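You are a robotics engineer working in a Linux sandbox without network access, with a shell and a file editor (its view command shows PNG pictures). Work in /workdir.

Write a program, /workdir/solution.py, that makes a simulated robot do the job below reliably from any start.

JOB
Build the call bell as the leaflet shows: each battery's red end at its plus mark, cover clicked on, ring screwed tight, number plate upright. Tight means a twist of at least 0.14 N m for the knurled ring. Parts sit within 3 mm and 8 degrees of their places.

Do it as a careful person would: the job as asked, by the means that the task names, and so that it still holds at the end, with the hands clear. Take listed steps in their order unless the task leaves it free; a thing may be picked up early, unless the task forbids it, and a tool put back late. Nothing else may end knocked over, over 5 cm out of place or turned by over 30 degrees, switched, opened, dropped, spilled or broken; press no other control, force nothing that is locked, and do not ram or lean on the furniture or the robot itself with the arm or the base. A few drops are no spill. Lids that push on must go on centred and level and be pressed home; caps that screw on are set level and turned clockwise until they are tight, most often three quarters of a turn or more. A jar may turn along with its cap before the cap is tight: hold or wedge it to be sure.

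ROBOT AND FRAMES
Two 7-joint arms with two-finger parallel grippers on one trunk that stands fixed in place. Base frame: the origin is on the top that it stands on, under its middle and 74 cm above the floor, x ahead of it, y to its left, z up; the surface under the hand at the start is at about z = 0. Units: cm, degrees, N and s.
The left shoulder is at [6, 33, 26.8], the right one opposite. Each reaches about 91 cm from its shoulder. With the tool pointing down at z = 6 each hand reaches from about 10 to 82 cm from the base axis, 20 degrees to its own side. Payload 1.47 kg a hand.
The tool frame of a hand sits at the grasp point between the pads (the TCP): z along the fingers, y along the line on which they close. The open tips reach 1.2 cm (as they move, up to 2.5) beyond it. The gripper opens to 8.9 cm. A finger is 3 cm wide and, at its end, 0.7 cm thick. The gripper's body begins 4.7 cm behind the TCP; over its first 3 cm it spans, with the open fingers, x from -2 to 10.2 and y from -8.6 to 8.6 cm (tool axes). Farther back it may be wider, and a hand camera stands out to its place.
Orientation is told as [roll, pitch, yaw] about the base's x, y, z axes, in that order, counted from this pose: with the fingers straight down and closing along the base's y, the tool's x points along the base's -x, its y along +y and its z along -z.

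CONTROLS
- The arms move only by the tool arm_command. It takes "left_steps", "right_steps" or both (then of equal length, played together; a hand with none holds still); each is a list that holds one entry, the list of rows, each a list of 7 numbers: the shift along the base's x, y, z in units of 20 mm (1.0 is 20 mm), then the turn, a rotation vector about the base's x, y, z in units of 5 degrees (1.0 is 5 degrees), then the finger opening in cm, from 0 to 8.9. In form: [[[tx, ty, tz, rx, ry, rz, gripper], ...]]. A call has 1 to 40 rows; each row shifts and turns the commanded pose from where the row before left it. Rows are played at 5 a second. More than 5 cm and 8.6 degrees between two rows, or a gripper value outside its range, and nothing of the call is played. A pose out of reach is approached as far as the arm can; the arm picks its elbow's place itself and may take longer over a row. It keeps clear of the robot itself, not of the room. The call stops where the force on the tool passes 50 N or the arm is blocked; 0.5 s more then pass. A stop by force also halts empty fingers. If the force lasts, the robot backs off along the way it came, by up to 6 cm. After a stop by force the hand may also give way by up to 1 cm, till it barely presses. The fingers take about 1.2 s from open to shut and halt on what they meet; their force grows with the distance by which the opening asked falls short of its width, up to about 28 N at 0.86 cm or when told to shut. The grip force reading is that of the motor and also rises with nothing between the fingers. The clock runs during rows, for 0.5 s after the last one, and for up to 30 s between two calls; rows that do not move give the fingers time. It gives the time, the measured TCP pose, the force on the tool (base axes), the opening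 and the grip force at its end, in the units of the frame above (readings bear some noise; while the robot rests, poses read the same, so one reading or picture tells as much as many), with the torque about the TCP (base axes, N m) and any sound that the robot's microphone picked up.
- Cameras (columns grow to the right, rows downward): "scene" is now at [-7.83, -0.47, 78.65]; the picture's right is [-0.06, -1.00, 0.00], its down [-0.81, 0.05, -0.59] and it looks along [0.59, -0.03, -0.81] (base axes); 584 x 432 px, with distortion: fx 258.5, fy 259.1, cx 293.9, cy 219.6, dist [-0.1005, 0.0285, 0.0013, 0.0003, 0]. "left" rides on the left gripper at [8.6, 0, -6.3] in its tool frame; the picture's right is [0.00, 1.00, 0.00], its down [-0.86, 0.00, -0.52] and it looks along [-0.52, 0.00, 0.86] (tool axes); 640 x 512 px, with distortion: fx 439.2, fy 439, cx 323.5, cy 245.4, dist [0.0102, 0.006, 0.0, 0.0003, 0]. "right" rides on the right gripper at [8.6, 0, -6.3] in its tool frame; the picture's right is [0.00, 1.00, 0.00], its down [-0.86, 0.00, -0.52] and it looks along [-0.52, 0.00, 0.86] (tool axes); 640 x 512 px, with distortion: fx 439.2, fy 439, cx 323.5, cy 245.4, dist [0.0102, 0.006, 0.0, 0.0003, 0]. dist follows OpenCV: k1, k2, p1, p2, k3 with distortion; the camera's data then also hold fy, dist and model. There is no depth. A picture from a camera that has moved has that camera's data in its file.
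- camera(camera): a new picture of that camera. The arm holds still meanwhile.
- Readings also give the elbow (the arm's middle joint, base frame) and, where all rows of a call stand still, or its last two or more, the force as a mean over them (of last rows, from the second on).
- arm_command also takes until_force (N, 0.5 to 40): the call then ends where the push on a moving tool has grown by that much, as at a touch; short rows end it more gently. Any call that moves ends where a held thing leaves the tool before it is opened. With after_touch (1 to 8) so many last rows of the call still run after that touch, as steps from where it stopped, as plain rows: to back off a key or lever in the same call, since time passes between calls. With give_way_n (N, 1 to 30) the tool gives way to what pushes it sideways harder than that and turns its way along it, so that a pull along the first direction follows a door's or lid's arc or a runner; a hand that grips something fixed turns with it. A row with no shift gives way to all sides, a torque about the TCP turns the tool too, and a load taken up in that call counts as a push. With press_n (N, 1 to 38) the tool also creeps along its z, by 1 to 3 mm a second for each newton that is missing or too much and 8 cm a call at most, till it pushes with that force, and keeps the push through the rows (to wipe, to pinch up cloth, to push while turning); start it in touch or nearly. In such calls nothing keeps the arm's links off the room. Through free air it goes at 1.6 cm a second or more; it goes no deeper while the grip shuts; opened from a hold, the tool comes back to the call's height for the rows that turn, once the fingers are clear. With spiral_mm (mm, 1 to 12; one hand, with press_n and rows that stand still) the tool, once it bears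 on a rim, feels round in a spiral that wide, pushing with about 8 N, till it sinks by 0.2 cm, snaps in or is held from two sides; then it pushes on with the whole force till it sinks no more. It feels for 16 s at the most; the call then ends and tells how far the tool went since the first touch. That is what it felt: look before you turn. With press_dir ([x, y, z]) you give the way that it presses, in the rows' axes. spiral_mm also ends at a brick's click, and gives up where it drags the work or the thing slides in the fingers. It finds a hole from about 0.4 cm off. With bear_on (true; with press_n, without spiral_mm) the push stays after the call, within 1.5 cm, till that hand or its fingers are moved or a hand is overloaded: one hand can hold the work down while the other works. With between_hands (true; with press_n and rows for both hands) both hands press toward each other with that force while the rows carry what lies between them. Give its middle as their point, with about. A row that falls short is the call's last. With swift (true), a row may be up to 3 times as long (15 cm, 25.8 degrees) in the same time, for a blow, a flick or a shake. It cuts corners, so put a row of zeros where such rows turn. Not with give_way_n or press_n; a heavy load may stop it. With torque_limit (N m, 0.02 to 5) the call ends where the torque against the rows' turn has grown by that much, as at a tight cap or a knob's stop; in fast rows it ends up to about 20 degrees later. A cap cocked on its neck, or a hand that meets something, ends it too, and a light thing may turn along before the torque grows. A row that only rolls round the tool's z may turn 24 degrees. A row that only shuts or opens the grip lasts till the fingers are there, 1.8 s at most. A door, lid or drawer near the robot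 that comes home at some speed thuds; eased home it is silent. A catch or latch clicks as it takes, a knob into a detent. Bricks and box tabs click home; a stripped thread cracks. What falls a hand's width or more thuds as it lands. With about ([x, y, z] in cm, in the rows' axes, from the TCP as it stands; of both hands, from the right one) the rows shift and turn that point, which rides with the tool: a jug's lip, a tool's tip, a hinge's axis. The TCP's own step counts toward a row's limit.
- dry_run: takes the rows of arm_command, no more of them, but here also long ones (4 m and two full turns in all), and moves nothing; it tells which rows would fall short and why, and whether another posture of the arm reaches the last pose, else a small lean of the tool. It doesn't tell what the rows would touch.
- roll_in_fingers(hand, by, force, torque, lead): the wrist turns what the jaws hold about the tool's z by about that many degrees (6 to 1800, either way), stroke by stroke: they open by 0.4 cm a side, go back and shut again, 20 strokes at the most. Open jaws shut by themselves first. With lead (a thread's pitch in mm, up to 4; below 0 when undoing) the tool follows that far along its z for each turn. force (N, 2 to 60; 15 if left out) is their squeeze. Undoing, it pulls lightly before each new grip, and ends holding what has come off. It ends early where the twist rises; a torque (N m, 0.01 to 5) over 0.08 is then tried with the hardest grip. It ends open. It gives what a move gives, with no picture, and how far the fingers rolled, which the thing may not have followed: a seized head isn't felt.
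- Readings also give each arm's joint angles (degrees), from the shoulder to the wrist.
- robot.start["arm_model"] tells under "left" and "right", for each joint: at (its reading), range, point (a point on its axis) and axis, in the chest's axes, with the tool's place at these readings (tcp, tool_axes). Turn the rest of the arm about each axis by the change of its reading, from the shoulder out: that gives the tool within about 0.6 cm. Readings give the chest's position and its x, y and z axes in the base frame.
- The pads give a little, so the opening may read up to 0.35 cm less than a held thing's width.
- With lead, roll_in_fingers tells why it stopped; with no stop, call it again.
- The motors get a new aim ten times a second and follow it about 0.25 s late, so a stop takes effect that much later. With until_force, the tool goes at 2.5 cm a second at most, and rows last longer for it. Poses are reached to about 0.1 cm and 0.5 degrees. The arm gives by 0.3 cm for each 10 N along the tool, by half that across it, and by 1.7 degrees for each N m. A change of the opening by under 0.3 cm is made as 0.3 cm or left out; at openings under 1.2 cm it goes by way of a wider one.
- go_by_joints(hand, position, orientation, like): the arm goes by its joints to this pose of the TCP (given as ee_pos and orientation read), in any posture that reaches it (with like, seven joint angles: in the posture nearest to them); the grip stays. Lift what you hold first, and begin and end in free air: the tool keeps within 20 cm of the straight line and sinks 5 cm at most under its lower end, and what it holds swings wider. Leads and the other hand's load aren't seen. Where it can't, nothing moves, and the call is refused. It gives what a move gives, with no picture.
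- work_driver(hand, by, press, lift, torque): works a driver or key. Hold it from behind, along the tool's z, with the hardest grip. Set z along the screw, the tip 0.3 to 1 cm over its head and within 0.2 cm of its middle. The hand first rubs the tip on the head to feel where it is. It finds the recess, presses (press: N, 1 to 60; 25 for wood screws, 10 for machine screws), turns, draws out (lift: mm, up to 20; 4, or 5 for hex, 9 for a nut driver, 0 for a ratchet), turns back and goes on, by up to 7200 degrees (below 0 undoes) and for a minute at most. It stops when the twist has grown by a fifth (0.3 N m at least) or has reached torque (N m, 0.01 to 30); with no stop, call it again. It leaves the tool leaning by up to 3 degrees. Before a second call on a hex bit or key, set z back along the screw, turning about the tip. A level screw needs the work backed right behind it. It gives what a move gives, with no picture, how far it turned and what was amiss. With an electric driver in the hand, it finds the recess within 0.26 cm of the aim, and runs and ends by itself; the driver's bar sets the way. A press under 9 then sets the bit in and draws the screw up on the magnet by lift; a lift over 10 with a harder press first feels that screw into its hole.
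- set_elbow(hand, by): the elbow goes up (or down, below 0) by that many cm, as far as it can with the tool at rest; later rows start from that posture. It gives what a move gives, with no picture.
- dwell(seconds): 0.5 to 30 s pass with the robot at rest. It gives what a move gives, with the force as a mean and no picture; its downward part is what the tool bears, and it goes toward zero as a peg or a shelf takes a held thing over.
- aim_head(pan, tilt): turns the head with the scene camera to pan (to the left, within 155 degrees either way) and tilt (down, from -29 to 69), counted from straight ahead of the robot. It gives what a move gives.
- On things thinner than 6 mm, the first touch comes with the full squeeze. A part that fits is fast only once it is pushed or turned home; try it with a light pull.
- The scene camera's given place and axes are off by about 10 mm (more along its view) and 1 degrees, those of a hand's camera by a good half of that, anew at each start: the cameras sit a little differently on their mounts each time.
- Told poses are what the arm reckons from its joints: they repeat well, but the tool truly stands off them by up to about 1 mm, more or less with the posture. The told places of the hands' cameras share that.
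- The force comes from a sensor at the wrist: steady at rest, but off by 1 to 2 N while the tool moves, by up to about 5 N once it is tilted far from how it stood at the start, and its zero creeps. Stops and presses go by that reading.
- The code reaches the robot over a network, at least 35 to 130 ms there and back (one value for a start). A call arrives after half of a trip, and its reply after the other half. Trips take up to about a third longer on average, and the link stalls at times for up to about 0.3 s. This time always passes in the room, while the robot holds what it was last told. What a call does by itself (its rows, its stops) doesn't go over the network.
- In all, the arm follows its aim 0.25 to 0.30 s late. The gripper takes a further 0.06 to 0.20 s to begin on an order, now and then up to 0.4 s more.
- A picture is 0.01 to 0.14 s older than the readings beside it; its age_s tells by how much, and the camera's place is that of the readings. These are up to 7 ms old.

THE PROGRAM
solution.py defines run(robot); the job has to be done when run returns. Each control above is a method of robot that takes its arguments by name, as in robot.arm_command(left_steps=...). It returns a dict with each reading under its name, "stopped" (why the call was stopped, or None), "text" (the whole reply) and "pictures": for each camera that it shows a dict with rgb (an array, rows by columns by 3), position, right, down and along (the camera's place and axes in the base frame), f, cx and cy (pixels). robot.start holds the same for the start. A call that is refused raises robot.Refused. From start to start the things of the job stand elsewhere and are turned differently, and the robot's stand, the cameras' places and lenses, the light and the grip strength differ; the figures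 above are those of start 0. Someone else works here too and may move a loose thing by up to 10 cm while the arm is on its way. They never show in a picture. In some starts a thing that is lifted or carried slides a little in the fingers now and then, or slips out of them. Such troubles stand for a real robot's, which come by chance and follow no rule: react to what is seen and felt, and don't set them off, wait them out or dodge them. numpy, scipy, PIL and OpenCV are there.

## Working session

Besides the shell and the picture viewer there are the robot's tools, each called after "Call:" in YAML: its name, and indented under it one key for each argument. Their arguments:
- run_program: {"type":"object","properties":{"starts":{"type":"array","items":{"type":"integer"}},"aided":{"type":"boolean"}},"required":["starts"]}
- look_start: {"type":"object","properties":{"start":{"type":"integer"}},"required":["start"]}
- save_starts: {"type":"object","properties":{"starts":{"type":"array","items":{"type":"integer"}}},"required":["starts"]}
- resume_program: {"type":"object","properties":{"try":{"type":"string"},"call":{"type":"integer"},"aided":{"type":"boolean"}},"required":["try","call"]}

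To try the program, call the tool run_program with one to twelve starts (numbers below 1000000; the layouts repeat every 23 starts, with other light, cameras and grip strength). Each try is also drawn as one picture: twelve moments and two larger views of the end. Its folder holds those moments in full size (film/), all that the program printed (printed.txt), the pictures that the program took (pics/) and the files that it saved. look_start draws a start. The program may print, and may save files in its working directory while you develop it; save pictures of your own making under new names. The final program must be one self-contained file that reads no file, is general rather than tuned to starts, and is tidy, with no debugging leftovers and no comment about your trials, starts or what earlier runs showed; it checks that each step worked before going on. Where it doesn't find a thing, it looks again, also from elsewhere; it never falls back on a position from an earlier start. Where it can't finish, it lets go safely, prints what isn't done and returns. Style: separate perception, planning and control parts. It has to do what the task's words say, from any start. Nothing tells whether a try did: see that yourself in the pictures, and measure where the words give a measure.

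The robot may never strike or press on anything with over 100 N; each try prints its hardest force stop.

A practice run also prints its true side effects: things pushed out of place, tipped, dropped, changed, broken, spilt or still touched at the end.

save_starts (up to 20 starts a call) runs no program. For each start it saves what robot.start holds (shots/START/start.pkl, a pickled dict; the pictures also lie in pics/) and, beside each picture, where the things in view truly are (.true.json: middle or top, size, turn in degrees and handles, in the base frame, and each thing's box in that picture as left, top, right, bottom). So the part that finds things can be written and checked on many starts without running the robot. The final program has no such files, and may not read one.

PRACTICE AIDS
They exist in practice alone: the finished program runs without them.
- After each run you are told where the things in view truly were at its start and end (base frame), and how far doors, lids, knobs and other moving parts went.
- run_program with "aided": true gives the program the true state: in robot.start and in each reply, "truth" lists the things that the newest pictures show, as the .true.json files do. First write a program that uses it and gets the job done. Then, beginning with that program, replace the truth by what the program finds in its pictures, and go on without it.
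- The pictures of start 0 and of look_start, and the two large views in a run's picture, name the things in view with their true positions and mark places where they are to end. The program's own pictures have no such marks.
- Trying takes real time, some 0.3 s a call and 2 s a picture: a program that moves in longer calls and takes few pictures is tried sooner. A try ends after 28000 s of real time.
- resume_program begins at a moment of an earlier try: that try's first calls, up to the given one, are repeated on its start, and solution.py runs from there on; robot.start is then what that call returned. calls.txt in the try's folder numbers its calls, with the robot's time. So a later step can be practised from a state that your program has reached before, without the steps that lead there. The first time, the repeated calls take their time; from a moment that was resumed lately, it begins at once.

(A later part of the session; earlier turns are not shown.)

```bash
cd /workdir && cat src/g_job.py | head -420
```

```text
# ======================================================================================
# The job: building the bell
# ======================================================================================

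STEPS = ("battery", "battery", "cover", "module", "button", "ring", "plate")
ON_SEAT = {"battery": (0.4, 1.1, 16), "cover": (0.3, 1.0, 8), "module": (0.22, 0.2, 6), "button": (0.27, 0.2, 15),
           "ring": (0.25, 0.3, 5), "plate": (0.3, 0.4, 5)}
TIGHT_RING = shift(*COLLAR, 1.5)
TWIST = 0.24


class Builder:
    """Fits the parts one after the other, and checks each."""

    def __init__(self, robot):
        self.link, self.world = Link(robot), World()
        self.planner = Planner(self.world, [Arm(self.link, "left"), Arm(self.link, "right")])
        self.mover = Mover(self.planner)
        self.scout = Scout(self.link, self.mover)
        self.foot = self.scout.foot
        self.seats, self.todo, self.restaged = {}, list(STEPS), set()

    def build(self):
        self.seats = seats(self.scout.survey())
        while self.todo:
            part = self.world.first(self.todo[0])
            if part is None:
                raise Trouble(f"no {self.todo[0]} was found")
            self.scout.mount(part, self.fit(part))
            self.todo.pop(0)

    def fit(self, part):
        """Brings a part to its seat and makes it fast there, over again where that fails; returns the seat."""
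        failures = 0
        for _ in range(24):
            arm = self.mover.active
            try:
                if arm.load is None:
                    self.scout.locate(part, self.seats[part.kind])
                    seat = self.seat_under(part)
                    if seat is not None and not self.jammed(part, failures):
                        return self.fasten(part, seat)
                    arm, failures, self.link.heard = self.pick(part), 0, ""
                if failures >= (1 if arm.slid else 2) or not self.put(arm):
                    self.set_aside(arm)
                failures = 0
            except Lost:
                raise
            except Trouble as trouble:
                print(f"{part.kind}: {trouble}")
                failures += 1
        raise Trouble(f"the {part.kind} could not be fitted")

    def goals(self, part):
        """The poses in which a part may go in; the plate, printed on both faces, keeps its front unless it has fallen."""
        goals = [goal for seat in self.seats[part.kind] for goal in alike(part, self.foot.frame @ seat)]
        return goals[:1] if part.kind == "plate" and part.upright else goals

    def seat_under(self, part):
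        """The seat in which the part sits, or on which it only needs to be pressed home; else None."""
        for seat in self.seats[part.kind]:
            side, height, angle = misfit(part, self.foot.frame @ seat)
            print("   misfit %.2f %.2f %.1f" % (side, height, angle))  # DEV
            if all(np.array([side, height, angle]) < ON_SEAT[part.kind]) and height > -0.6:
                return seat
        return None

    @staticmethod
    def jammed(part, failures):
        """Whether to take a battery out of its bay again: if it is cocked, or if pressing has failed; then both by turns."""
        return part.kind == "battery" and (failures + (angle_between(part.up, UP) > 10)) % 2 == 1

    def regrip_cost(self, part):
        """What it counts to put a part down for a better grip, of which there is little hope a second time."""
        return 20 if part in self.restaged or part.kind == "plate" else 6

    def pick(self, part):
        """Takes a part with the arm and the grip that suit it best; returns the arm."""
        places = self.planner.free_places(part, self.foot)
        plans = self.planner.transfers(self.mover.by_turns(), part, self.goals(part), places, self.regrip_cost(part))
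        print("plans", [(p.arm.hand, round(p.cost, 1), p.grip.cost) for p in plans[:4]])  # DEV
        for _, arm, grip, joints in plans[:6]:
            try:
                self.scout.prepare(arm)
                arm.open(grip.wide)
                self.mover.travel(arm, [joints])
                break
            except NoWay:
                continue
        else:
            raise Trouble("there is no way to get hold of it")
        self.scout.check_part(arm, part)
        grasp = part.frame @ grip.grasp
        above = pose(PICK_LIFT * part.up) @ grasp
        try:
            arm.settle(above)
            if arm.feel(grasp, 1.5, 5) > 0.25:
                raise Trouble("the fingers met something on the way down")
            arm.open(0.0)
            if not arm.holds(grip.width):
                raise Trouble("the fingers did not close on it")
        except Trouble:
            arm.shunned.append(joints)
            arm.open(grip.wide)
            arm.line(above, 6)
            raise
        offset = apply(inverse(arm.tool), grasp[:3, 3]) * (1, 0, 1)
        arm.load, arm.grip, arm.hold = part, grip, pose(offset) @ grip.hold
        self.scout.note_load(arm)
        arm.line(above, 5)
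        return arm

    def put(self, arm):
        """Brings the load to its seat; tells whether its grip would do for that."""
        part = arm.load
        cost, goal, joints = self.planner.placing(arm, part, arm.grip, self.goals(part), arm.hold)
        print("   placing %.1f" % cost)  # DEV
        if arm.grip.by_ends or cost > self.regrip_cost(part) + 1:
            return False
        seat, entry = inverse(self.foot.frame) @ goal, HANDLING[part.kind].entry
        self.mover.travel(arm, [joints])
        for height in (entry + 0.5, entry + 0.3):
            self.scout.check_foot(arm, self.scout.check_load(arm))
            goal = self.foot.frame @ seat @ inverse(arm.hold)
            arm.settle(pose(goal[:3, 3] * (1, 1, 0) + UP * max(arm.tool[2, 3], goal[2, 3] + height), goal[:3, :3]))
            arm.settle(shift(z=height) @ goal)
        self.insert(arm, goal)
        self.let_go(arm)
        return True

    def insert(self, arm, goal):
        """Lowers the load into its seat, feeling for the way in where it catches."""
        handling = HANDLING[arm.load.kind]
        height = arm.feel(shift(z=-1.0) @ goal) - 1.0
        print("   first touch %.2f" % height)  # DEV
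        if height > 0.2:
            height = arm.wiggle_in(handling.push) - goal[2, 3]
            print("   after spiral %.2f" % height)  # DEV
        if not -0.45 < height < handling.enough:
            arm.line(shift(z=handling.entry + 2.5) @ goal, 5)
            raise Trouble("it did not go into its seat")

    def let_go(self, arm):
        part = arm.unload()
        arm.open(arm.grip.loose)
        arm.rise(part.heights.max() - apply(arm.tool, fingertip_points(arm.grip.loose))[:, 2].min() + 2.0)

    def set_aside(self, arm):
        """Puts the load down on a free place; an upright plate, which would fall over, only settles between the fingers."""
        part, places = arm.load, self.planner.free_places(arm.load, self.foot)
        for hold in (arm.hold, arm.hold, arm.hold, arm.grip.hold):
            cost, goal, joints = self.planner.shelving(arm, part, arm.grip, places, hold)
            with suppress(NoWay):
                self.mover.travel(arm, [joints] if cost < np.inf else [])
                break
        else:
            raise Trouble("there is no free place for it")
        self.restaged.add(part)
        goal = goal @ inverse(hold)
        if arm.feel(shift(z=1.5) @ goal, 2.5) < 0.2:
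            arm.feel(shift(z=-1.5) @ goal, 0.8)
        if part.kind != "plate" or not part.upright:
            return self.let_go(arm)
        arm.unload()
        arm.open(1.25)
        arm.feel(goal, 2.5)
        arm.open(0.0)
        arm.load, arm.hold = part, inverse(arm.tool) @ standing(*part.frame[:2, 3], 0, yaw_of(part.frame))
        self.scout.note_load(arm, 0.8)
        arm.rise(3.0)

    def set_down(self, arm):
        """Puts the load down on whatever is right below it."""
        arm.feel(shift(z=-arm.load.heights.min() - 0.6) @ arm.tool, 2.0)
        self.let_go(arm)

    def fasten(self, part, seat):
        """Does what a part needs once it is on its seat; returns the seat in which it ends."""
        if part.kind == "ring":
            self.tighten(part)
            return TIGHT_RING
        if part.kind in ("battery", "cover"):
            self.press_home(part, seat)
        self.seats[part.kind] = [other for other in self.seats[part.kind] if other is not seat]
        return seat

    def press_home(self, part, seat):
        """Presses on the middle of a part with the shut fingertips, and checks that it is down."""
        arm = self.mover.active
        top = apply(self.foot.frame @ seat, part.shape.top * UP)
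        presses = self.planner.presses(arm, top, [part])
        arm.open(0.0)
        tool = presses[self.mover.travel(arm, [joints for _, joints in presses])][0]
        arm.settle(shift(z=1.5) @ tool)
        print("   touch %.2f" % (arm.feel(shift(z=-0.3) @ tool) - 0.3))  # DEV
        arm.press(30)
        if part.kind == "cover" and "snap" not in self.link.heard:
            arm.press(40)
        print("   pressed %.2f" % (arm.tool[2, 3] - tool[2, 3]), self.link.heard)  # DEV
        arm.line(shift(z=3) @ tool, 4)
        arm.open(5.0)
        self.scout.locate(part, [])
        side, height, angle = misfit(part, self.foot.frame @ seat)
        print("   misfit %.2f %.2f %.1f" % (side, height, angle))  # DEV
        if side > 0.25 or height > 0.2 or angle > 6:
            raise Trouble("it is not home yet")

    def tighten(self, ring):
        """Screws the ring down, stroke by stroke, till the twist shows that it is tight."""
        grip = Grip(ring)
        opening, turned = grip.width + 0.75, 0
        for _ in range(14):
            ring.frame = self.foot.frame @ shift(*COLLAR, max(1.9 - 0.4 * turned / 800, 1.7))
            plans = [(*self.planner.stroke(arm, ring, grip, opening), arm) for arm in self.mover.by_turns()]
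            angle, tool, joints, arm = max(plans, key=lambda plan: plan[0] + 120 * (plan[3] is self.mover.active))
            if angle < 45:
                raise Trouble("no hand has room to turn it")
            self.scout.prepare(arm)
            arm.open(opening)
            grasp = inverse(self.foot.frame) @ tool
            self.mover.travel(arm, [joints])
            self.scout.check_foot(arm, self.scout.snap(arm))
            tool = self.foot.frame @ grasp
            arm.settle(shift(z=2.0) @ tool)
            try:
                if arm.feel(tool, 1.5, 5) > 0.3:
                    raise Trouble("the fingers met something on the way down")
                arm.open(0.0)
                if not arm.holds(grip.width):
                    raise Trouble("the fingers did not close on it")
                idle = arm.read("moment")[2]
                stopped = arm.play([(0, 0, 0, 0, 0, -6)] * (angle // 6), press_n=9, torque_limit=TWIST)
                twist = arm.read("moment")[2] - idle
            finally:
                arm.open(opening)
                arm.rise(4.0)
            turned += angle
            print("   stroke", angle, turned, "twist %.2f" % twist, stopped)  # DEV
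            if stopped:
                return
        raise Trouble("it does not get tight")

    def finish(self):
        """Lets go of what is still held and takes the hands clear."""
        arm = self.mover.active
        for step in (self.set_aside, self.set_down):
            with suppress(Trouble):
                if arm.load is not None:
                    step(arm)
        with suppress(Trouble):
            self.mover.park()


def run(robot):
    builder = Builder(robot)
    try:
        builder.build()
        print("The call bell is built.")
    except Trouble as trouble:
        print(f"Not done: {', '.join(builder.todo)} ({trouble})")
    builder.finish()
```

```bash
cd /workdir && cat src/f_scout.py && cat dev.py && cat ed.py
```

```text
# ======================================================================================
# The job: looking around
# ======================================================================================

STATIONS = [(0, 38, 36), (0, 24, 8), (0, 46, 10), (0, 68, 10),
            (1, 26, -20), (0, 12, 14), (0, 62, 34), (0, 84, 8), (0, -10, 22),
            (1, 48, -32), (1, 76, -18), (1, 12, -12), (1, -10, -22)]
CLOSE = (20, 27, 36)
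KIT = {"battery": 2, "cover": 1, "module": 1, "button": 1, "ring": 1, "plate": 1}


class Scout:
    """Takes the pictures that perception needs, and keeps the world up to date."""

    def __init__(self, link, mover):
        self.link, self.mover, self.planner, self.arms = link, mover, mover.planner, mover.arms
        self.world = self.planner.world
        pictures = link.robot.start["pictures"]
        self.cameras = {arm: Camera(inverse(arm.tool) @ told_pose(pictures[arm.hand])) for arm in self.arms}
        self.foot, self.fitted = Thing("foot"), []

    def robot_bodies(self, looking=None):
        bodies = [solid.corners() for solid in MAST]
        for arm in self.arms:
            bodies += arm.chain.bodies(arm.joints)[:1 if arm is looking else None]
        return bodies

    def snap(self, arm):
        picture = self.link.call("camera", camera=arm.hand)["pictures"][arm.hand]
        return View(self.cameras[arm], picture, arm.opening, self.robot_bodies(arm))

    def look_at(self, arm, target, distances, earlier=(), **options):
        self.mover.travel(arm, self.planner.viewpoints(arm, target, distances, [view.eye for view in earlier], **options))
        if arm.load is None and arm.opening < 1:
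            arm.open(4.0)
        return self.snap(arm)

    def overview(self):
        """A picture from the head."""
        self.link.call("aim_head", pan=10, tilt=60)
        view = View(Camera(), self.link.call("camera", camera="scene")["pictures"]["scene"], robot_bodies=self.robot_bodies())
        view.camera.table = table_colour([view])
        return view

    def tour(self, stations, earlier=()):
        """Wide views from those of the stations that can be reached; a camera's first ones also calibrate it."""
        views = []
        for index, x, y in stations:
            try:
                views.append(self.look_at(self.arms[index], np.array([x, y, 0.0]), [52], earlier, tilts=(0, 10, 20)))
            except NoWay:
                continue
        for camera in {view.camera for view in views if not view.camera.calibrated}:
            calibrate(camera, [view for view in views if view.camera is camera])
        return views

    def survey(self):
        """Finds the whole kit and what stands around it; returns the ways to the plus marks."""
        self.mover.clear_view()
        overview, views, stations = self.overview(), self.tour(STATIONS[:4]), STATIONS[4:]
        while True:
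            leaflets = search_for(Thing("leaflet"), views + [overview], [])[:1]
            feet = search_for(self.foot, views, leaflets)
            if leaflets and feet or not stations:
                break
            views += self.tour([stations.pop(0)])
        if not feet:
            raise Lost("the foot is nowhere to be seen")
        self.foot.frame = feet[0].frame
        fit_edges(self.foot, views, leaflets, ON_TABLE)
        for leaflet in leaflets:
            leaflet.frame = Search(leaflet, views, []).refine(leaflet.frame, (1.2, 1.2, 0, 0, 0, 2)).frame
        self.world.things, self.world.unseen = leaflets + [self.foot], 8.0
        while not self.take_stock(views) and stations:
            views += self.tour([stations.pop(0)])
        self.world.unseen = 0.0
        return self.read_marks()

    def take_stock(self, views):
        """Finds the boards, the parts and the cloth afresh; tells whether nothing is missing."""
        things = self.world.things = self.world.all("leaflet", "foot")
        things += find_boards(views, things)
        for kind, count in list(KIT.items())[:-1]:
            things += search_for(Thing(kind), views, things)[:count]
        for board in self.world.all("parts board"):
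            things += filter(None, [find_plate(board, views, self.world.besides(board))])
        for board in self.world.all("battery board"):
            face_cradles(board, views, self.world.besides(board))
        self.world.cloth = find_cloth(views, things)
        print("stock", [(t.kind, t.middle.round(1).tolist(), round(yaw_of(t.frame)), round(t.score, 2)) for t in things])  # DEV
        return all(len(self.world.all(kind)) == count for kind, count in KIT.items())

    def read_marks(self):
        """Looks at the foot from close by, till its pose and its plus marks are clear; returns the ways to the marks."""
        seen = []
        for _ in range(4):
            arm, views = self.close_views(self.foot.middle, seen)
            if self.refit(self.foot, views):
                seen += views
                ways = find_plus_marks(self.foot, seen)
                if ways:
                    return ways
            else:
                self.find_foot(arm, views[-1])
                seen = []
        raise Trouble("the plus marks cannot be made out")

    def prepare(self, arm):
        """Makes sure that the arm's camera is calibrated."""
        stations = [station for station in STATIONS if self.arms[station[0]] is arm]
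        while not self.cameras[arm].calibrated:
            if not stations:
                raise NoWay(f"the {arm.hand} camera could not be calibrated")
            self.tour([stations.pop(0)])

    def find_again(self, thing, arm, views):
        """Searches for a thing that is not where it was: in these views, then around its last place, then everywhere."""
        def tries():
            yield views
            wide = []
            for distance in (38, 48):
                if self.planner.viewpoints(arm, thing.middle, [distance]):
                    wide.append(self.look_at(arm, thing.middle, [distance], wide))
                    yield wide
            for stations in 2 * [STATIONS[:4], STATIONS[5:9], STATIONS[4:5] + STATIONS[9:]]:
                latest = self.tour([each for each in stations if arm.load is None or self.arms[each[0]] is arm], wide)
                wide = wide + latest
                yield latest

        others = self.world.besides(thing)
        on_foot = self.world.besides(thing, self.foot) + self.mounted()
        for group in filter(None, tries()):
            found = search_for(thing, group, others)
            if not found and thing is not self.foot:
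                found = search_for(thing, group, on_foot, lambda places: self.foot.distance(places) < 1.0, FOOT_LEVELS)
            if not found and thing.kind == "plate":
                found = [plate for board in self.world.all("parts board") if (plate := find_plate(board, group, self.world.besides(board, thing)))]
            print("again", thing.kind, [(t.middle.round(1).tolist(), round(t.score, 2)) for t in found])  # DEV
            if found:
                thing.frame = found[0].frame
                return
        raise Lost(f"the {thing.kind} is nowhere to be seen")

    def close_views(self, target, earlier=()):
        """Two close views of a spot from different sides, by the working arm if it can."""
        for arm in self.mover.by_turns():
            if self.planner.viewpoints(arm, target, CLOSE):
                with suppress(NoWay):
                    self.prepare(arm)
                    first = self.look_at(arm, target, CLOSE, earlier)
                    return arm, [first, self.look_at(arm, target, CLOSE, [*earlier, first])]
        raise NoWay("no hand can get a look at it")

    def locate(self, part, seats):
        """Finds exactly how a part lies, which may be in one of these seats on the foot, and the things beside it."""
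        doubtful = []
        for enough in np.linspace(0.57, 0.47, 6):
            expected, (arm, views) = part.frame, self.close_views(part.middle, doubtful)
            if self.foot.distance(part.middle) < 3.5 and not self.refit(self.foot, views):
                self.find_foot(arm, views[-1])
            twins = [other for other in self.mounted() if other.kind == part.kind]
            scores = pin_down(part, views, self.world.besides(part) + twins, [self.foot.frame @ seat for seat in seats])
            print("locate", part.kind, part.middle, "yaw %.1f tilt %.1f" % (yaw_of(part.frame), angle_between(part.frame[:3, 2], UP)), scores)  # DEV
            if scores.min() > 0.33 and scores.mean() > enough:
                for board in self.world.all("battery board", "parts board"):
                    if board.distance(part.middle) < 3.5 and self.refit(board, views) and board.shape.studs:
                        face_cradles(board, views, self.world.besides(board))
                        print("   board", board.middle, yaw_of(board.frame))  # DEV
                return
            part.frame, part.astray = expected, True
            doubtful = views if scores.max() > 0.5 and not doubtful else []
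            if not doubtful:
                self.find_again(part, arm, views[-1:])
        raise Trouble(f"the {part.kind} cannot be made out clearly")

    def refit(self, thing, views):
        """Corrects the pose of the foot or a board; tells whether the views show it about where it was."""
        fit = thing.at(thing.frame)
        shares = fit_edges(fit, views, self.world.besides(thing), ON_TABLE, (8, 5, 3, 1.5))
        print("   refit", thing.kind, shares, np.r_[difference(fit.frame, thing.frame)])  # DEV
        if shares.mean() > 0.35:
            thing.frame = standing(*fit.frame[:2, 3], 0, yaw_of(fit.frame))
        return shares.mean() > 0.35

    def find_foot(self, arm, view):
        """Finds the foot after it has been moved."""
        for _ in range(3):
            self.find_again(self.foot, arm, [view])
            view = self.look_at(arm, self.foot.middle, [26, 34])
            if follow_foot(self.foot, view, self.world.besides(self.foot)):
                return
        raise Trouble("the foot cannot be made out clearly")

    def check_foot(self, arm, view):
        """Corrects the foot's pose by a view from above it, or finds it again and gives up the present move."""
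        if not follow_foot(self.foot, view, self.world.besides(self.foot)):
            self.find_foot(arm, view)
            raise Trouble("the foot has been moved")

    def check_part(self, arm, part):
        """Corrects a part's pose by a view from right above it."""
        view, seen = self.snap(arm), part.at(part.frame)
        share = fit_edges(seen, [view], self.world.besides(part), (0.15, 0.15, 0.01, 0.3, 0.3, 2), (6, 4, 2, 1.5))[0]
        print("   check", part.kind, "%.2f" % share, np.r_[difference(seen.frame, part.frame)])  # DEV
        if share < 0.33 or np.linalg.norm(seen.middle - part.middle) > 0.45:
            part.astray = True
            raise Trouble(f"the {part.kind} is no longer where it was")
        part.frame = seen.frame

    def note_load(self, arm, doubt=0.12):
        """Notes how a part sits in the fingers while it rests on its support."""
        view = self.snap(arm)
        arm.load.frame = view.tool @ arm.hold
        take_imprint(arm.load, view, self.world.besides(arm.load), doubt)
        arm.hold, arm.slid = inverse(view.tool) @ arm.load.frame, False

    def check_load(self, arm):
        """Finds how the load sits in the fingers by now, unless it is the plate, which shows only its edge; returns the view."""
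        view = self.snap(arm)
        arm.load.frame = view.tool @ arm.hold
        if arm.load.kind != "plate":
            arm.slid |= fit_load(arm.load, view)
            arm.hold = inverse(view.tool) @ arm.load.frame
        return view

    def mount(self, part, seat):
        """Notes that a part now belongs to the foot."""
        self.world.things.remove(part)
        self.fitted.append((part.kind, seat))
        self.foot.shape = foot_shape([(SHAPES[kind], frame) for kind, frame in self.fitted])

    def mounted(self):
        """The parts that belong to the foot."""
        return [Thing(kind, self.foot.frame @ seat) for kind, seat in self.fitted]




# ---- development wrapper (not part of the final program) ----
import pickle as _pickle, time as _time
np.set_printoptions(precision=2, suppress=True, linewidth=200)
import builtins as _b
_log = None; _P = []
def print(*a, **k):
    global _log
    if _log is None: _log = open('log.txt', 'w', buffering=1)
    _b.print(*a, file=_log)
    if str(a[0]).startswith(('Not done', 'The call bell')): _b.print(*a)
class _Proxy:
    def __init__(s, robot):
        s._r = robot; s.start = robot.start; s.Refused = robot.Refused; s.last = robot.start; s.n = 0; s.calls = 0; s.tag = ''; s.cpu = _time.process_time()
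    def __getattr__(s, name):
        def call(**k):
            s.calls += 1
            cpu = _time.process_time() - s.cpu
            try:
                o = getattr(s._r, name)(**k)
            except s.Refused as e:
                print('   #%d %s REFUSED %s' % (s.calls, name, str(e)[:200]), np.array(k.get('position', [0])), np.array(k.get('like', [0]))); raise
            if 'left_ee_pos' in o: s.last = o
            if name == 'camera':
                s.truth = o.get('truth'); s.n += 1; c = k['camera']; p = dict(o['pictures'][c])
                cv2.imwrite('v%03d.png' % s.n, p.pop('rgb')[:, :, ::-1])
                _pickle.dump(dict(camera=c, picture=p, truth=o.get('truth'), tag=s.tag, last={a: b for a, b in s.last.items() if a not in ('pictures', 'truth', 'arm_model')}), open('v%03d.pkl' % s.n, 'wb'))
                print('   #%d picture %d %s cpu %.1f' % (s.calls, s.n, c, cpu))
            elif name in ('arm_command', 'go_by_joints'):
                h = k.get('hand') or ('left' if 'left_steps' in k else 'right')
                extra = [l[:230].replace('the force on the tool changed by as much as was asked; the commanded pose now lies on the row\'s line, as far along as the tool go','TOUCH') for l in o['text'].split('\n') if not l.startswith(('left_', 'right_', 'clock', 'chest', 'head')) and 'joints allow' not in l and not l.startswith('stops so far')]
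                opts = {a: b for a, b in k.items() if a not in ('left_steps', 'right_steps', 'hand', 'position', 'orientation', 'like')}
                print('   #%d t%.0f cpu%.1f %s %s' % (s.calls, o['clock'], cpu, name[:2], h[0]), o[h + '_ee_pos'], o[h + '_orientation'], 'F', o[h + '_ft_force'], 'Mz', o[h + '_moment'][2], 'w', o[h + '_grip_width'],
                      *(['q', np.round(o[h + '_joint angles']).astype(int).tolist(), 'dq', int(np.abs(np.array(o[h + '_joint angles']) - k['like']).max())] if 'like' in k else []), opts or '', extra or '')
            s.cpu = _time.process_time()
            return o
        return call
_run = run
def run(robot):
    _pickle.dump({a: b for a, b in robot.start.items() if a != 'pictures'}, open('start.pkl', 'wb'))
    try:
        _P.append(_Proxy(robot)); _run(_P[0])
    except Exception:
        import traceback; print(traceback.format_exc()); raise
_transfers = Planner.transfers
def _dump(self, arms, part, goals, *asides):
    link = arms[0].link; w = self.world
    _pickle.dump(dict(things=[(t.kind, t.frame) for t in w.things], part=w.things.index(part), cloth=None if w.cloth is None else w.cloth.data, goals=goals,
                      rests=[a.rest for a in self.arms], last={a: b for a, b in link.readings.items() if a not in ('pictures', 'truth', 'arm_model')}), open('state%03d.pkl' % link.robot.calls, 'wb'))
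    return _transfers(self, arms, part, goals, *asides)
Planner.transfers = _dump
_fit_load, _imprint = fit_load, take_imprint
_loads = []
def _note(tag, part, view, before):
    _loads.append(dict(tag=tag, kind=part.kind, n=_P[0].n, before=before, after=part.frame, error=view.camera.error, imprint=part.imprint)); _pickle.dump(_loads, open('loads.pkl', 'wb'))
def fit_load(part, view):
    before = part.frame; r = _fit_load(part, view); _note('fit', part, view, before); _truth(part); return r
def take_imprint(part, view, *a):
    before = part.frame; _imprint(part, view, *a); _note('imprint', part, view, before); _truth(part)
_NAMES = {'bell battery': 'battery', 'battery cover': 'cover', 'radio module': 'module', 'bell button': 'button', 'knurled ring': 'ring', 'table number plate': 'plate'}
def _truth(part):
    c = [np.array(t['centre']) - part.middle for t in _P[0].truth or [] if _NAMES.get(t['name']) == part.kind]
    if c: print('      true-est', min(c, key=np.linalg.norm))
import sys
def ed(f,*pairs):
    f='src/'+f if not f.startswith('/') else f
    s=open(f).read()
    for a,b in zip(pairs[::2],pairs[1::2]):
        if s.count(a)!=1: print('!!',s.count(a),f,a[:70]); continue
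        s=s.replace(a,b)
    open(f,'w').write(s)
```

```bash
cd /workdir && cat src/a_geometry.py src/b_models.py
```

```text
"""Builds the call bell: batteries, cover, radio module, button, ring and number plate.

Lengths are in cm, angles in degrees, forces in N. A pose is a 4 x 4 matrix.
The parts of the program: geometry and models, perception, planning, control, and the job itself.
"""
import copy
from collections import namedtuple
from contextlib import suppress
from functools import lru_cache
from itertools import product

import cv2
import numpy as np
from scipy.ndimage import distance_transform_edt
from scipy.sparse.csgraph import dijkstra
from scipy.spatial import cKDTree
from scipy.spatial.distance import cdist
from scipy.spatial.transform import Rotation


class Trouble(Exception):
    """A step did not work out."""


class NoWay(Trouble):
    """The arm cannot get there."""


class Lost(Trouble):
    """A thing is nowhere to be seen."""


# ======================================================================================
# Geometry
# ======================================================================================

UP = np.array([0.0, 0.0, 1.0])


def pose(position=(0, 0, 0), axes=None):
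    result = np.eye(4)
    result[:3, 3] = position
    if axes is not None:
        result[:3, :3] = axes
    return result


def shift(x=0.0, y=0.0, z=0.0):
    return pose((x, y, z))


def turn(x=0.0, y=0.0, z=0.0):
    """The turn by a rotation vector."""
    return pose(axes=cv2.Rodrigues(np.radians([x, y, z]))[0])


def nudge(vector):
    """The pose for three shifts and a rotation vector."""
    result = turn(*vector[3:6])
    result[:3, 3] = vector[:3]
    return result


def inverse(frame):
    return pose(-frame[:3, :3].T @ frame[:3, 3], frame[:3, :3].T)


def apply(frames, points):
    """Points, given in a frame (or in each of many), in that frame's parent."""
    points = np.asarray(points, float)
    if frames.ndim == 2:
        return points @ frames[:3, :3].T + frames[:3, 3]
    return points @ frames[:, :3, :3].swapaxes(1, 2) + frames[:, None, :3, 3]


def unit(vectors):
    return vectors / np.maximum(np.linalg.norm(vectors, axis=-1, keepdims=True), 1e-9)


def angle_between(a, b):
    return np.degrees(np.arccos(np.clip((unit(a) * unit(b)).sum(-1), -1, 1)))


def difference(goal, start):
    """The shift and the rotation vector, in the parent's axes, that lead from start to goal."""
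    spin = Rotation.from_matrix(goal[:3, :3] @ start[:3, :3].T).as_rotvec(degrees=True)
    return goal[:3, 3] - start[:3, 3], spin


def turned_about(point, spin, frame):
    """The frame turned about a point by a rotation vector."""
    return pose(point) @ turn(*spin) @ pose(-np.asarray(point)) @ frame


def yaw_of(frame):
    return np.degrees(np.arctan2(frame[1, 0], frame[0, 0]))


def standing(x, y, z=0.0, yaw=0.0):
    return shift(x, y, z) @ turn(z=yaw)


def grid(*ranges):
    """All combinations of the values in the ranges, one to a row."""
    return np.stack(np.meshgrid(*ranges, indexing="ij"), -1).reshape(-1, len(ranges))


def circle(count):
    angles = np.arange(count) * 2 * np.pi / count
    return np.c_[np.cos(angles), np.sin(angles), np.zeros(count)]


def along_line(a, b, spacing):
    """Points spread between a and b, and the line's direction for each."""
    count = max(1, int(round(np.linalg.norm(b - a) / spacing)))
    share = (np.arange(count)[:, None] + 0.5) / count
    return a + share * (b - a), np.tile(unit(b - a), (count, 1))


def slab_span(origin, steps, half):
    """Where the rays origin + t * step enter and leave the box of these half sizes."""
    steps = np.where(np.abs(steps) < 1e-9, 1e-9, steps)
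    first, second = (-half - origin) / steps, (half - origin) / steps
    return np.minimum(first, second).max(1), np.maximum(first, second).min(1)


class Solid:
    """A simple body; its frame places it in the thing that it is part of."""

    def __init__(self, frame):
        self.frame, self.back = frame, inverse(frame)

    def moved(self, frame):
        result = copy.copy(self)
        Solid.__init__(result, frame @ self.frame)
        return result


class Box(Solid):
    """A box between given bounds in x, y and z."""

    def __init__(self, xs, ys, zs):
        bounds = np.array([xs, ys, zs], float)
        super().__init__(pose(bounds.mean(1)))
        self.half = np.abs(bounds[:, 1] - bounds[:, 0]) / 2

    def corners(self, swell=0.0):
        return apply(self.frame, grid(*[(-h, h) for h in self.half + swell]))

    def skin(self, spacing):
        """Points that cover the surface."""
        points = grid(*[np.linspace(-h, h, int(np.ceil(2 * h / spacing)) + 1) for h in self.half])
        return apply(self.frame, points[(np.abs(points) > self.half - 1e-6).any(1)])

    def distance(self, points):
        gap = np.abs(apply(self.back, points)) - self.half
        return np.linalg.norm(np.maximum(gap, 0), axis=-1) + np.minimum(gap.max(-1), 0)

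    def hides(self, eye, points, swell):
        """Which points the box, grown by swell, hides from the eye."""
        origin = apply(self.back, eye)
        enter, leave = slab_span(origin, apply(self.back, points) - origin, self.half + swell)
        return (enter < leave) & (enter < 1) & (leave > 0)

    def edges(self, eye, spacing):
        """The edges that face the eye, as pairs of points and directions."""
        origin = apply(self.back, eye)
        lines = []
        for axis in range(3):
            i, j = (axis + 1) % 3, (axis + 2) % 3
            for a, b in grid((-1, 1), (-1, 1)):
                if a * origin[i] > self.half[i] or b * origin[j] > self.half[j]:
                    ends = np.zeros((2, 3))
                    ends[:, [axis, i, j]] = [(-1, a, b), (1, a, b)]
                    lines.append(along_line(*apply(self.frame, ends * self.half), spacing))
        return lines


class Drum(Solid):
    """A cylinder along z; it may have a bore, which shows at its top."""

    def __init__(self, radius, zs, centre=(0, 0), bore=0.0):
        super().__init__(shift(*centre, np.mean(zs)))
        self.radius, self.bore, self.half = radius, bore, abs(zs[1] - zs[0]) / 2

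    def corners(self):
        rim = self.radius * circle(32)
        return apply(self.frame, np.r_[rim - self.half * UP, rim + self.half * UP])

    def skin(self, spacing):
        rim = self.radius * circle(max(6, int(2 * np.pi * self.radius / spacing)))
        heights = np.linspace(-self.half, self.half, int(np.ceil(2 * self.half / spacing)) + 1)
        return apply(self.frame, np.concatenate([rim + height * UP for height in heights]))

    def distance(self, points):
        local = apply(self.back, points)
        side = np.hypot(local[..., 0], local[..., 1]) - self.radius
        end = np.abs(local[..., 2]) - self.half
        return np.hypot(np.maximum(side, 0), np.maximum(end, 0)) + np.minimum(np.maximum(side, end), 0)

    def hides(self, eye, points, swell):
        origin = apply(self.back, eye)
        steps = apply(self.back, points) - origin
        enter, leave = slab_span(origin[2:], steps[:, 2:], self.half + swell)
        enter, leave = np.maximum(enter, 0), np.minimum(leave, 1)
        nearest = -(steps[:, :2] @ origin[:2]) / np.maximum((steps[:, :2] ** 2).sum(1), 1e-9)
        inner, first, last = (np.linalg.norm(origin[:2] + t[:, None] * steps[:, :2], axis=1)
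                              for t in (np.clip(nearest, enter, leave), enter, leave))
        return (enter < leave) & (inner < self.radius + swell) & (np.maximum(first, last) > self.bore - swell)

    def edges(self, eye, spacing):
        origin = apply(self.back, eye)
        lines = []
        for side in (-1, 1):
            open_end = side * origin[2] > self.half
            for radius in (self.radius, self.bore) if open_end and side * self.bore > 0 else (self.radius,):
                out = circle(max(8, int(2 * np.pi * radius / spacing)))
                out = out[open_end | (out @ origin > radius)]
                lines.append((radius * out + side * self.half * UP, np.cross(UP, out)))
        reach = np.hypot(*origin[:2])
        if reach > self.radius:
            for angle in np.arctan2(origin[1], origin[0]) + np.arccos(self.radius / reach) * np.array([-1, 1]):
                middle = self.radius * np.array([np.cos(angle), np.sin(angle), 0])
                lines.append(along_line(middle - self.half * UP, middle + self.half * UP, spacing))
        return [(apply(self.frame, points), directions @ self.frame[:3, :3].T) for points, directions in lines]


class Mark:
    """A line that shows on a thing and runs through these points."""

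    def __init__(self, points):
        self.points = np.array(points, float)

    def corners(self):
        return self.points

    def skin(self, spacing):
        return np.concatenate([points for points, _ in self.edges(None, spacing)])

    def edges(self, eye, spacing):
        return [along_line(a, b, spacing) for a, b in zip(self.points, self.points[1:])]


# ======================================================================================
# Models: the things of the kit, the gripper and the arms
# ======================================================================================

OVER = turn(y=180)


class Falls:
    """What a part is like when it has fallen: the turns that lead to its other lies, and its paint in those.

    pattern gives points on one face that show edges, by which that face is told from its like.
    """

    def __init__(self, turns=(), pattern=(), paint=None):
        self.turns, self.pattern, self.paint = turns, np.reshape(pattern, (-1, 3)), paint


class Shape:
    """What a kind of thing is made of, in its own frame.

    solids show their edges, marks are outlines on them, studs only stand in the way;
    paint gives points that look like each colour from above and from the sides;
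    a soft shape shows only its silhouette; mistakes are the turns by which a first guess may be off;
    a round shape has an axis, 0 for x or 2 for z.
    """

    def __init__(self, solids, paint, marks=(), studs=(), soft=False, mistakes=(0,), axis=None, falls=Falls()):
        self.solids, self.marks, self.studs = list(solids), list(marks), list(studs)
        self.paint = {colour: np.array(points, float) for colour, points in paint.items()}
        self.soft, self.mistakes, self.axis, self.falls = soft, mistakes, axis, falls
        self.corners = np.concatenate([piece.corners() for piece in self.solids or self.marks])
        self.middle = (self.corners.min(0) + self.corners.max(0)) / 2
        self.top = self.corners[:, 2].max()
        self.reach = np.linalg.norm(self.corners - self.middle, axis=1).max()
        self.skin = np.concatenate([piece.skin(1.2) for piece in self.solids or self.marks])
        self.lies = [np.eye(4)] + [self.resting(fall) for fall in falls.turns]

    def resting(self, frame):
        """That pose, shifted so that the shape rests on the level zero with its middle above the origin."""
        return shift(*-apply(frame, self.middle)[:2], -apply(frame, self.corners)[:, 2].min()) @ frame


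def around(centre, half):
    return centre - half, centre + half


def rings(*circles):
    return np.concatenate([radius * circle(12) + height * UP for radius, height in circles])


def spread_over(half_x, half_y, heights, count=5):
    return grid(np.linspace(-half_x, half_x, count), np.linspace(-half_y, half_y, count), heights)


HOLDER, COLLAR, SLOT = (3.7, -1.2), (-3.7, -1.2), (0.0, 3.9)
FLOOR = 1.4
BAYS = (HOLDER[0] - 1.35, HOLDER[0] + 1.35)


def posts(bays, y, zs):
    """The eight posts that keep two batteries from rolling."""
    return [Box(around(bay + dx, 0.15), around(y + dy, 0.3), zs) for bay, dx, dy in grid(bays, (-0.9, 0.9), (-1.8, 1.8))]


def foot_shape(fitted=()):
    """The foot with the parts that have been fitted to it, given as pairs of a shape and its seat."""
    base = Box(around(0, 7.46), around(0, 4.97), (0.22, 1.3))
    holder = Box(around(HOLDER[0], 2.46), around(HOLDER[1], 2.86), (FLOOR, 1.66))
    slot = Box(around(SLOT[0], 3.25), around(SLOT[1], 0.6), (FLOOR, 2.35))
    mouth = Mark(grid(around(SLOT[0], 2.96), around(SLOT[1], 0.3), [2.35])[[0, 1, 3, 2, 0]])
    solids, studs = [base, holder, slot, Drum(2.36, (FLOOR, 1.96), COLLAR, 2.02)], posts(BAYS, HOLDER[1], (1.7, 2.4))
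    studs += [Box(around(bay, 0.45), around(HOLDER[1] + end, 0.1), (1.7, 2.7)) for bay, end in grid(BAYS, (-2.62, 2.62))]
    top = spread_over(6.7, 4.2, [1.3], 7)
    top = top[(holder.distance(top) > 1.0) & (np.linalg.norm(top[:, :2] - COLLAR, axis=1) > 3.0 * bool(fitted))]
    paint = {"dark": top} if fitted else {"dark": top, "white": spread_over(1.9, 0.8, [1.7], 4) + (*HOLDER, 0)}
    for shape, seat in fitted:
        (solids if "grey" in shape.paint else studs).extend(solid.moved(seat) for solid in shape.solids)
        if "grey" in shape.paint:
            paint["grey"] = apply(seat, shape.paint["grey"])
    return Shape(solids, paint, [mouth], studs, mistakes=(0, 60, 120, 180, 240, 300) if fitted else (0,))


def battery_shape():
    """A battery that lies along x, with its red end ahead."""
    axle = shift(z=0.7) @ turn(y=90)
    paint = {"dark": apply(axle, rings((0.35, -2), (0.35, -1), (0.35, 0.1))), "red": apply(axle, rings((0.35, 1.4), (0.35, 2)))}
    return Shape([Drum(0.68, zs).moved(axle) for zs in ((-2.44, 0.83), (0.83, 2.44))], paint, axis=0)


def leaflet_shape():
    slope, length = np.degrees(np.arctan2(9.65, 26.5)), np.hypot(9.65, 26.5)
    sheets = [Box((-21, 21), (-0.05, 0.05), (-length, 0)).moved(shift(z=26.5) @ turn(x=side * slope)) for side in (-1, 1)]
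    face = grid(np.linspace(-19.5, 19.5, 9), [0], np.linspace(-12.5, 12.5, 6))
    return Shape(sheets, {"print": np.concatenate([apply(sheet.frame, face) for sheet in sheets])})


def fingers_shape():
    """The wide open fingers in the tool frame, with the outline that they show to the hand camera."""
    lines = np.array([[(-1.603, 4.523, -1.48), (-1.611, 4.523, 0.52)], [(-0.903, 4.523, 1.216), (0.997, 4.523, 1.224)],
                      [(1.397, 4.72, 1.214), (1.397, 5.08, 1.214)], [(1.514, 5.216, 0.632), (1.517, 5.216, -0.168)]])
    return Shape([], {"dark": grid((-1.1, 0, 1.1), (-4.55, 4.55), (-1, 0, 0.9))},
                 [Mark(line * (1, side, 1)) for line in lines for side in (-1, 1)])


def cover_shape():
    rim = Mark(grid(around(0, 2.57), around(0, 2.97), [0])[[0, 1, 3, 2, 0]]).skin(0.4)
    falls = Falls([OVER, turn(x=90), turn(x=-90), turn(y=90), turn(y=-90)], rim, {"drab": spread_over(2.4, 2.8, [0.4, 1.8], 4)})
    return Shape([Box(around(0, 2.78), around(0, 3.18), (0, 2.15))], {"grey": spread_over(2.4, 2.8, [2.15])},
                 mistakes=range(0, 180, 30), falls=falls)


def plate_shape():
    heading = grid(np.linspace(-1.8, 1.8, 10), (-0.24, 0.24), (4.7, 5.2))
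    margins = np.r_[grid((-2.4, 2.4), [0], (1.5, 2.5, 3.5)), spread_over(2.4, 0, [0.4])[::5]]
    falls = Falls([turn(x=90), turn(x=-90)], heading, {"blank": margins, "ink": np.r_[heading[::3], grid([0], [0], (2, 3, 4))]})
    return Shape([Box(around(0, 2.88), around(0, 0.24), (0, 5.98))], {"cream": spread_over(2.5, 0, [1.6, 3.5, 5.5, 5.9])}, falls=falls)


SHAPES = {
    "fingers": fingers_shape(),
    "foot": foot_shape(),
    "battery": battery_shape(),
    "cover": cover_shape(),
    "module": Shape([Drum(1.95, (0.08, 1.6)), Drum(0.29, (1.6, 2.0))], {"green": rings((1.65, 0.35), (1.65, 1.3), (1, 1))},
                    axis=2, falls=Falls([OVER, turn(y=-90)], rings((0.9, 1.6), (1.2, 1.6), (1.5, 1.6)))),
    "button": Shape([Drum(1.96, (0.03, 0.18)), Drum(1.56, (0.18, 1.44))], {"red": rings((1.7, 0.1), (1.3, 1.2), (1, 0.5))},
                    soft=True, axis=2, falls=Falls([OVER, turn(y=-106)], rings((0.15, 1.44), (0.3, 1.44), (0.45, 1.44)))),
    "ring": Shape([Drum(2.8, (0.03, 2.18), bore=1.65)], {"brass": rings((2.5, 0.4), (2.5, 1.9), (2.05, 2.15))},
                  axis=2, falls=Falls([OVER, turn(y=-90)], 2.45 * circle(36))),
    "plate": plate_shape(),
    "battery board": Shape([Box(around(0, 6.96), around(0, 9.47), (0, 0.96))], {"wood": spread_over(6.2, 8.7, [1], 7)},
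                           studs=posts((-2.5, 2.5), -5, (1, 1.7)), mistakes=(0, 45, 90, 135)),
    "parts board": Shape([Box(around(0, 8.46), around(0, 9.46), (0, 0.96)), Box(around(0, 3.23), around(7.5, 0.58), (1, 1.97))],
                         {"wood": spread_over(7.7, 8.7, [1], 7)}, mistakes=range(0, 360, 45)),
    "leaflet": leaflet_shape(),
}
PARTS = ("battery", "cover", "module", "button", "ring", "plate")
STAND = shift(0, 7.5, 1.0)


class Thing:
    """A thing on the table, as far as the robot knows it.

    While it is held, the imprint stands for its outline. A part that is astray may lie in any way.
    """

    def __init__(self, kind, frame=np.eye(4)):
        self.kind, self.shape, self.frame = kind, SHAPES[kind], frame
        self.score, self.imprint, self.astray = 0.0, None, False

    def at(self, frame):
        """The same thing in another pose."""
        result = copy.copy(self)
        result.frame = frame
        return result

    @property
    def middle(self):
        return apply(self.frame, self.shape.middle)

    @property
    def lie(self):
        """The one of the shape's lies that is nearest to its pose."""
        return max(self.shape.lies, key=lambda lie: lie[2, :3] @ self.frame[2, :3])

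    @property
    def upright(self):
        return self.lie is self.shape.lies[0]

    @property
    def up(self):
        """The way that leads off the face on which it lies."""
        return self.frame[:3, :3] @ self.lie[2, :3]

    @property
    def heights(self):
        return apply(self.frame, self.shape.corners)[:, 2]

    def distance(self, points):
        local = apply(inverse(self.frame), points)
        return np.min([solid.distance(local) for solid in self.shape.solids + self.shape.studs], axis=0)

    def may_hide(self, eye, points):
        rays, to_middle = unit(points - eye), self.middle - eye
        return (np.linalg.norm(np.cross(rays, to_middle), axis=1) < self.shape.reach + 1).any()

    def hides(self, eye, points, swell):
        back = inverse(self.frame)
        eye, points = apply(back, eye), apply(back, points)
        return np.any([solid.hides(eye, points, swell) for solid in self.shape.solids + self.shape.studs], axis=0)


class World:
    """All that has been found on the table; up to the height unseen, there may be more."""

    def __init__(self):
        self.things = []
        self.cloth = None
        self.unseen = 28.0

    def all(self, *kinds):
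        return [thing for thing in self.things if thing.kind in kinds]

    def first(self, kind):
        return next(iter(self.all(kind)), None)

    def besides(self, *things):
        return [thing for thing in self.things if thing not in things]


MAST = [Drum(4.8, (0, 4.8)), Drum(4.2, (4.8, 8)), Box((-14, 7.1), (-2.6, 2.6), (8, 10.8)), Box((-10, 2.2), (-2.2, 2.2), (10.8, 70))]
EASY_RANGE = np.array([(-170, 170), (-63, 110), (-90, 90), (29, 170), (-170, 170), (-90, 170), (-166, 166)])
WIDE_OPEN = 8.9
PAD_HALF = 1.55
CAMERA_MOUNT = shift(8.6, 0, -6.3) @ turn(y=-31.1) @ turn(z=90)


def tip_depth(opening):
    """How far the fingertips reach beyond the TCP; they swing on links."""
    return np.sqrt(5.5 ** 2 - ((opening - 1.9) / 2) ** 2) - 3.0


def finger_boxes(opening):
    tip, inner = tip_depth(opening), opening / 2
    boxes = []
    for side in (-1, 1):
        boxes.append(Box(around(0, PAD_HALF), side * np.array([inner, inner + 0.7]), (tip - 4.2, tip)))
        boxes.append(Box((-0.95, 0.95), side * np.array([inner + 0.7, inner + 1.25]), (tip - 4.2, tip - 1.0)))
    return boxes


def link_boxes(opening):
    tip, inner = tip_depth(opening), opening / 2
    return [Box((-1.9, 1.9), side * np.array([inner + 0.3, inner + 3.0]), (-4.7, tip - 3.4)) for side in (-1, 1)]


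def body_boxes(opening):
    knuckle = 5.5 + 0.35 * opening
    return link_boxes(opening) + [Box((-3.4, 3.4), (-5.2, 5.2), (-15, -4.7)), Box((-1.9, 1.9), (-knuckle, knuckle), (-9, -4.5)),
                                  Box((3.4, 11.1), (-1.9, 1.9), (-9.6, -5.5)), Box((-5.8, -3.4), (-2.5, 2.5), (-11, -7))]


@lru_cache
def fingertip_points(opening):
    """Points close together on the ends of the fingers, in the tool frame."""
    points = np.concatenate([box.skin(0.27) for box in finger_boxes(opening)[::2]])
    return points[points[:, 2] > tip_depth(opening) - 1.4]


@lru_cache
def gripper_points(opening):
    """Points on the fingers and points on the rest of the gripper, in the tool frame."""
    fingers = np.concatenate([box.skin(0.8) for box in finger_boxes(opening)])
    return fingers[fingers[:, 2] > tip_depth(opening) - 3], np.concatenate([box.skin(3.5) for box in body_boxes(opening)])


class Chain:
    """The kinematics of one arm."""

    def __init__(self, start, hand):
        model = start["arm_model"][hand]
        chest = pose(start["chest position"], np.transpose(start["chest axes"]))
        self.zero = np.array(model["at"], float)
        self.limits = np.clip(np.array(model["range"], float) + (6, -6), EASY_RANGE[:, :1], EASY_RANGE[:, 1:])
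        self.points = apply(chest, model["point"])
        self.axes = unit(np.array(model["axis"], float) @ chest[:3, :3].T)
        self.tool = chest @ pose(model["tcp"], Rotation.from_matrix(np.transpose(model["tool_axes"])).as_matrix())
        self.shoulder = self.points[0]
        self.column = [Drum(radius, zs, self.shoulder[:2]) for radius, zs in ((6.4, (0, 1.3)), (5.0, (1.3, 14)), (6.5, (14, 33)))]

    def forward(self, joints):
        """For each row of joint angles: the tool's pose, the joints' places and their axes."""
        angles = np.radians(np.atleast_2d(joints) - self.zero)
        frames = np.tile(np.eye(4), (len(angles), 1, 1))
        points, axes = [], []
        for point, axis, angle in zip(self.points, self.axes, angles.T):
            points.append(frames[:, :3, :3] @ point + frames[:, :3, 3])
            axes.append(frames[:, :3, :3] @ axis)
            cross = np.cross(np.eye(3), axis)
            step = np.tile(np.eye(4), (len(angles), 1, 1))
            step[:, :3, :3] += np.sin(angle)[:, None, None] * cross + (1 - np.cos(angle))[:, None, None] * (cross @ cross)
            step[:, :3, 3] = point - step[:, :3, :3] @ point
            frames = frames @ step
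        return frames @ self.tool, np.stack(points, 1), np.stack(axes, 1)

    def solve(self, tools, seeds, free_rounds=0):
        """Joint angles near the seeds for each tool pose, and whether they reach it.

        For the first free_rounds, the last joint may go round past its stop.
        """
        joints = np.array(np.broadcast_to(seeds, (len(tools), 7)), float)
        at_stop = np.zeros(joints.shape, bool)
        for index in range(20 + free_rounds):
            now, points, axes = self.forward(joints)
            spin = Rotation.from_matrix(tools[:, :3, :3] @ now[:, :3, :3].swapaxes(1, 2)).as_rotvec()
            error = np.c_[tools[:, :3, 3] - now[:, :3, 3], 20 * spin]
            ease = np.where(at_stop, 0.01, [1, 1, 0.3, 1, 0.6, 1, 1])
            rates = np.concatenate([np.cross(axes, now[:, None, :3, 3] - points), 20 * axes], 2) * ease[..., None]
            gram = rates.swapaxes(1, 2) @ rates + 0.5 * np.eye(6)
            step = np.degrees((rates @ np.linalg.solve(gram, error[..., None]))[..., 0]) * ease
            wanted = joints + step * np.minimum(1, 20 / np.maximum(np.abs(step).max(1, keepdims=True), 1e-9))
            joints = np.clip(wanted, *self.limits.T)
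            if index < free_rounds:
                joints[:, 6] = wanted[:, 6] = (wanted[:, 6] + 180) % 360 - 180
            at_stop = joints != wanted
        return joints, (np.linalg.norm(error, axis=1) < 0.1) & (np.abs(joints[:, 2]) < 75)

    def postures(self, tools):
        """Joint angles with the elbow up for each tool pose; close to the shoulder the wrist is turned over."""
        out = tools[:, :3, 3] - 12 * tools[:, :3, 2] - self.shoulder
        bearing = np.degrees(np.arctan2(out[:, 1], out[:, 0])) * np.sign(self.axes[0, 2])
        joints, reached = np.zeros((len(tools), 7)), np.zeros(len(tools), bool)
        for seed, limit in (((20, 0, 100, 0, 60), np.inf), ((-5, 0, 155, 150, -25), 32), ((-5, 0, 155, -150, -25), 32)):
            todo = ~reached & (np.hypot(out[:, 0], out[:, 1]) < limit)
            if todo.any():
                seeds = np.c_[bearing[todo], np.tile([*seed, 0], (todo.sum(), 1))]
                now, _, axes = self.forward(seeds)
                wanted, has = tools[todo, :3, 0], now[:, :3, 0]
                seeds[:, 6] = np.degrees(np.arctan2((np.cross(has, wanted) * axes[:, 6]).sum(1), (has * wanted).sum(1)))
                joints[todo], reached[todo] = self.solve(tools[todo], seeds, 10)
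        return joints, reached

    def spheres(self, joints):
        """Centres and radii of balls that cover the arm from the upper arm to the flange."""
        tools, points, axes = self.forward(joints)
        elbow, wrist, flange = points[:, 3], points[:, 5], points[:, 6]
        bend = wrist + axes[:, 4] * ((elbow - wrist) * axes[:, 4]).sum(1, keepdims=True)
        centres = [(points[:, 0] + points[:, 2]) / 2, points[:, 2], elbow]
        centres += [bend + share * (wrist - bend) for share in (0, 0.2, 0.4, 0.6, 0.8, 1)]
        centres += [flange - depth * tools[:, :3, 2] for depth in (9.7, 5, 0.5)]
        return np.stack(centres, 1), np.array([8, 8, 9, 7, 6.5, 6.5, 6.5, 7, 7.5, 7, 6, 5.5])

    @lru_cache
    def all_spheres(self, joints):
        """Centres and radii of balls that cover the column, the arm and the gripper in one posture."""
        centres, radii = self.spheres(joints)
        column = grid(*self.shoulder[:2, None], (4, 12, 20, 28))
        hand = apply(self.forward(joints)[0][0], [(0, 0, -9), (8, 0, -8), (0, 0, -1)])
        return np.r_[column, centres[0], hand], np.r_[5.5, 5.5, 7, 7, radii, 9, 4, 7]

    def bodies(self, joints):
        """Convex heaps of points that cover the arm, with its column and its gripper."""
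        centres, radii = self.spheres(joints)
        ball = unit(grid((-1, 0, 1), (-1, 0, 1), (-1, 0, 1)))
        balls = [centre + radius * ball for centre, radius in zip([self.shoulder, *centres[0]], [8, *radii])]
        hand = apply(self.forward(joints)[0][0], np.concatenate(gripper_points(WIDE_OPEN)))
        column = np.concatenate([solid.corners() for solid in self.column])
        return [column, hand] + [np.r_[a, b] for a, b in zip(balls, balls[1:])]
```

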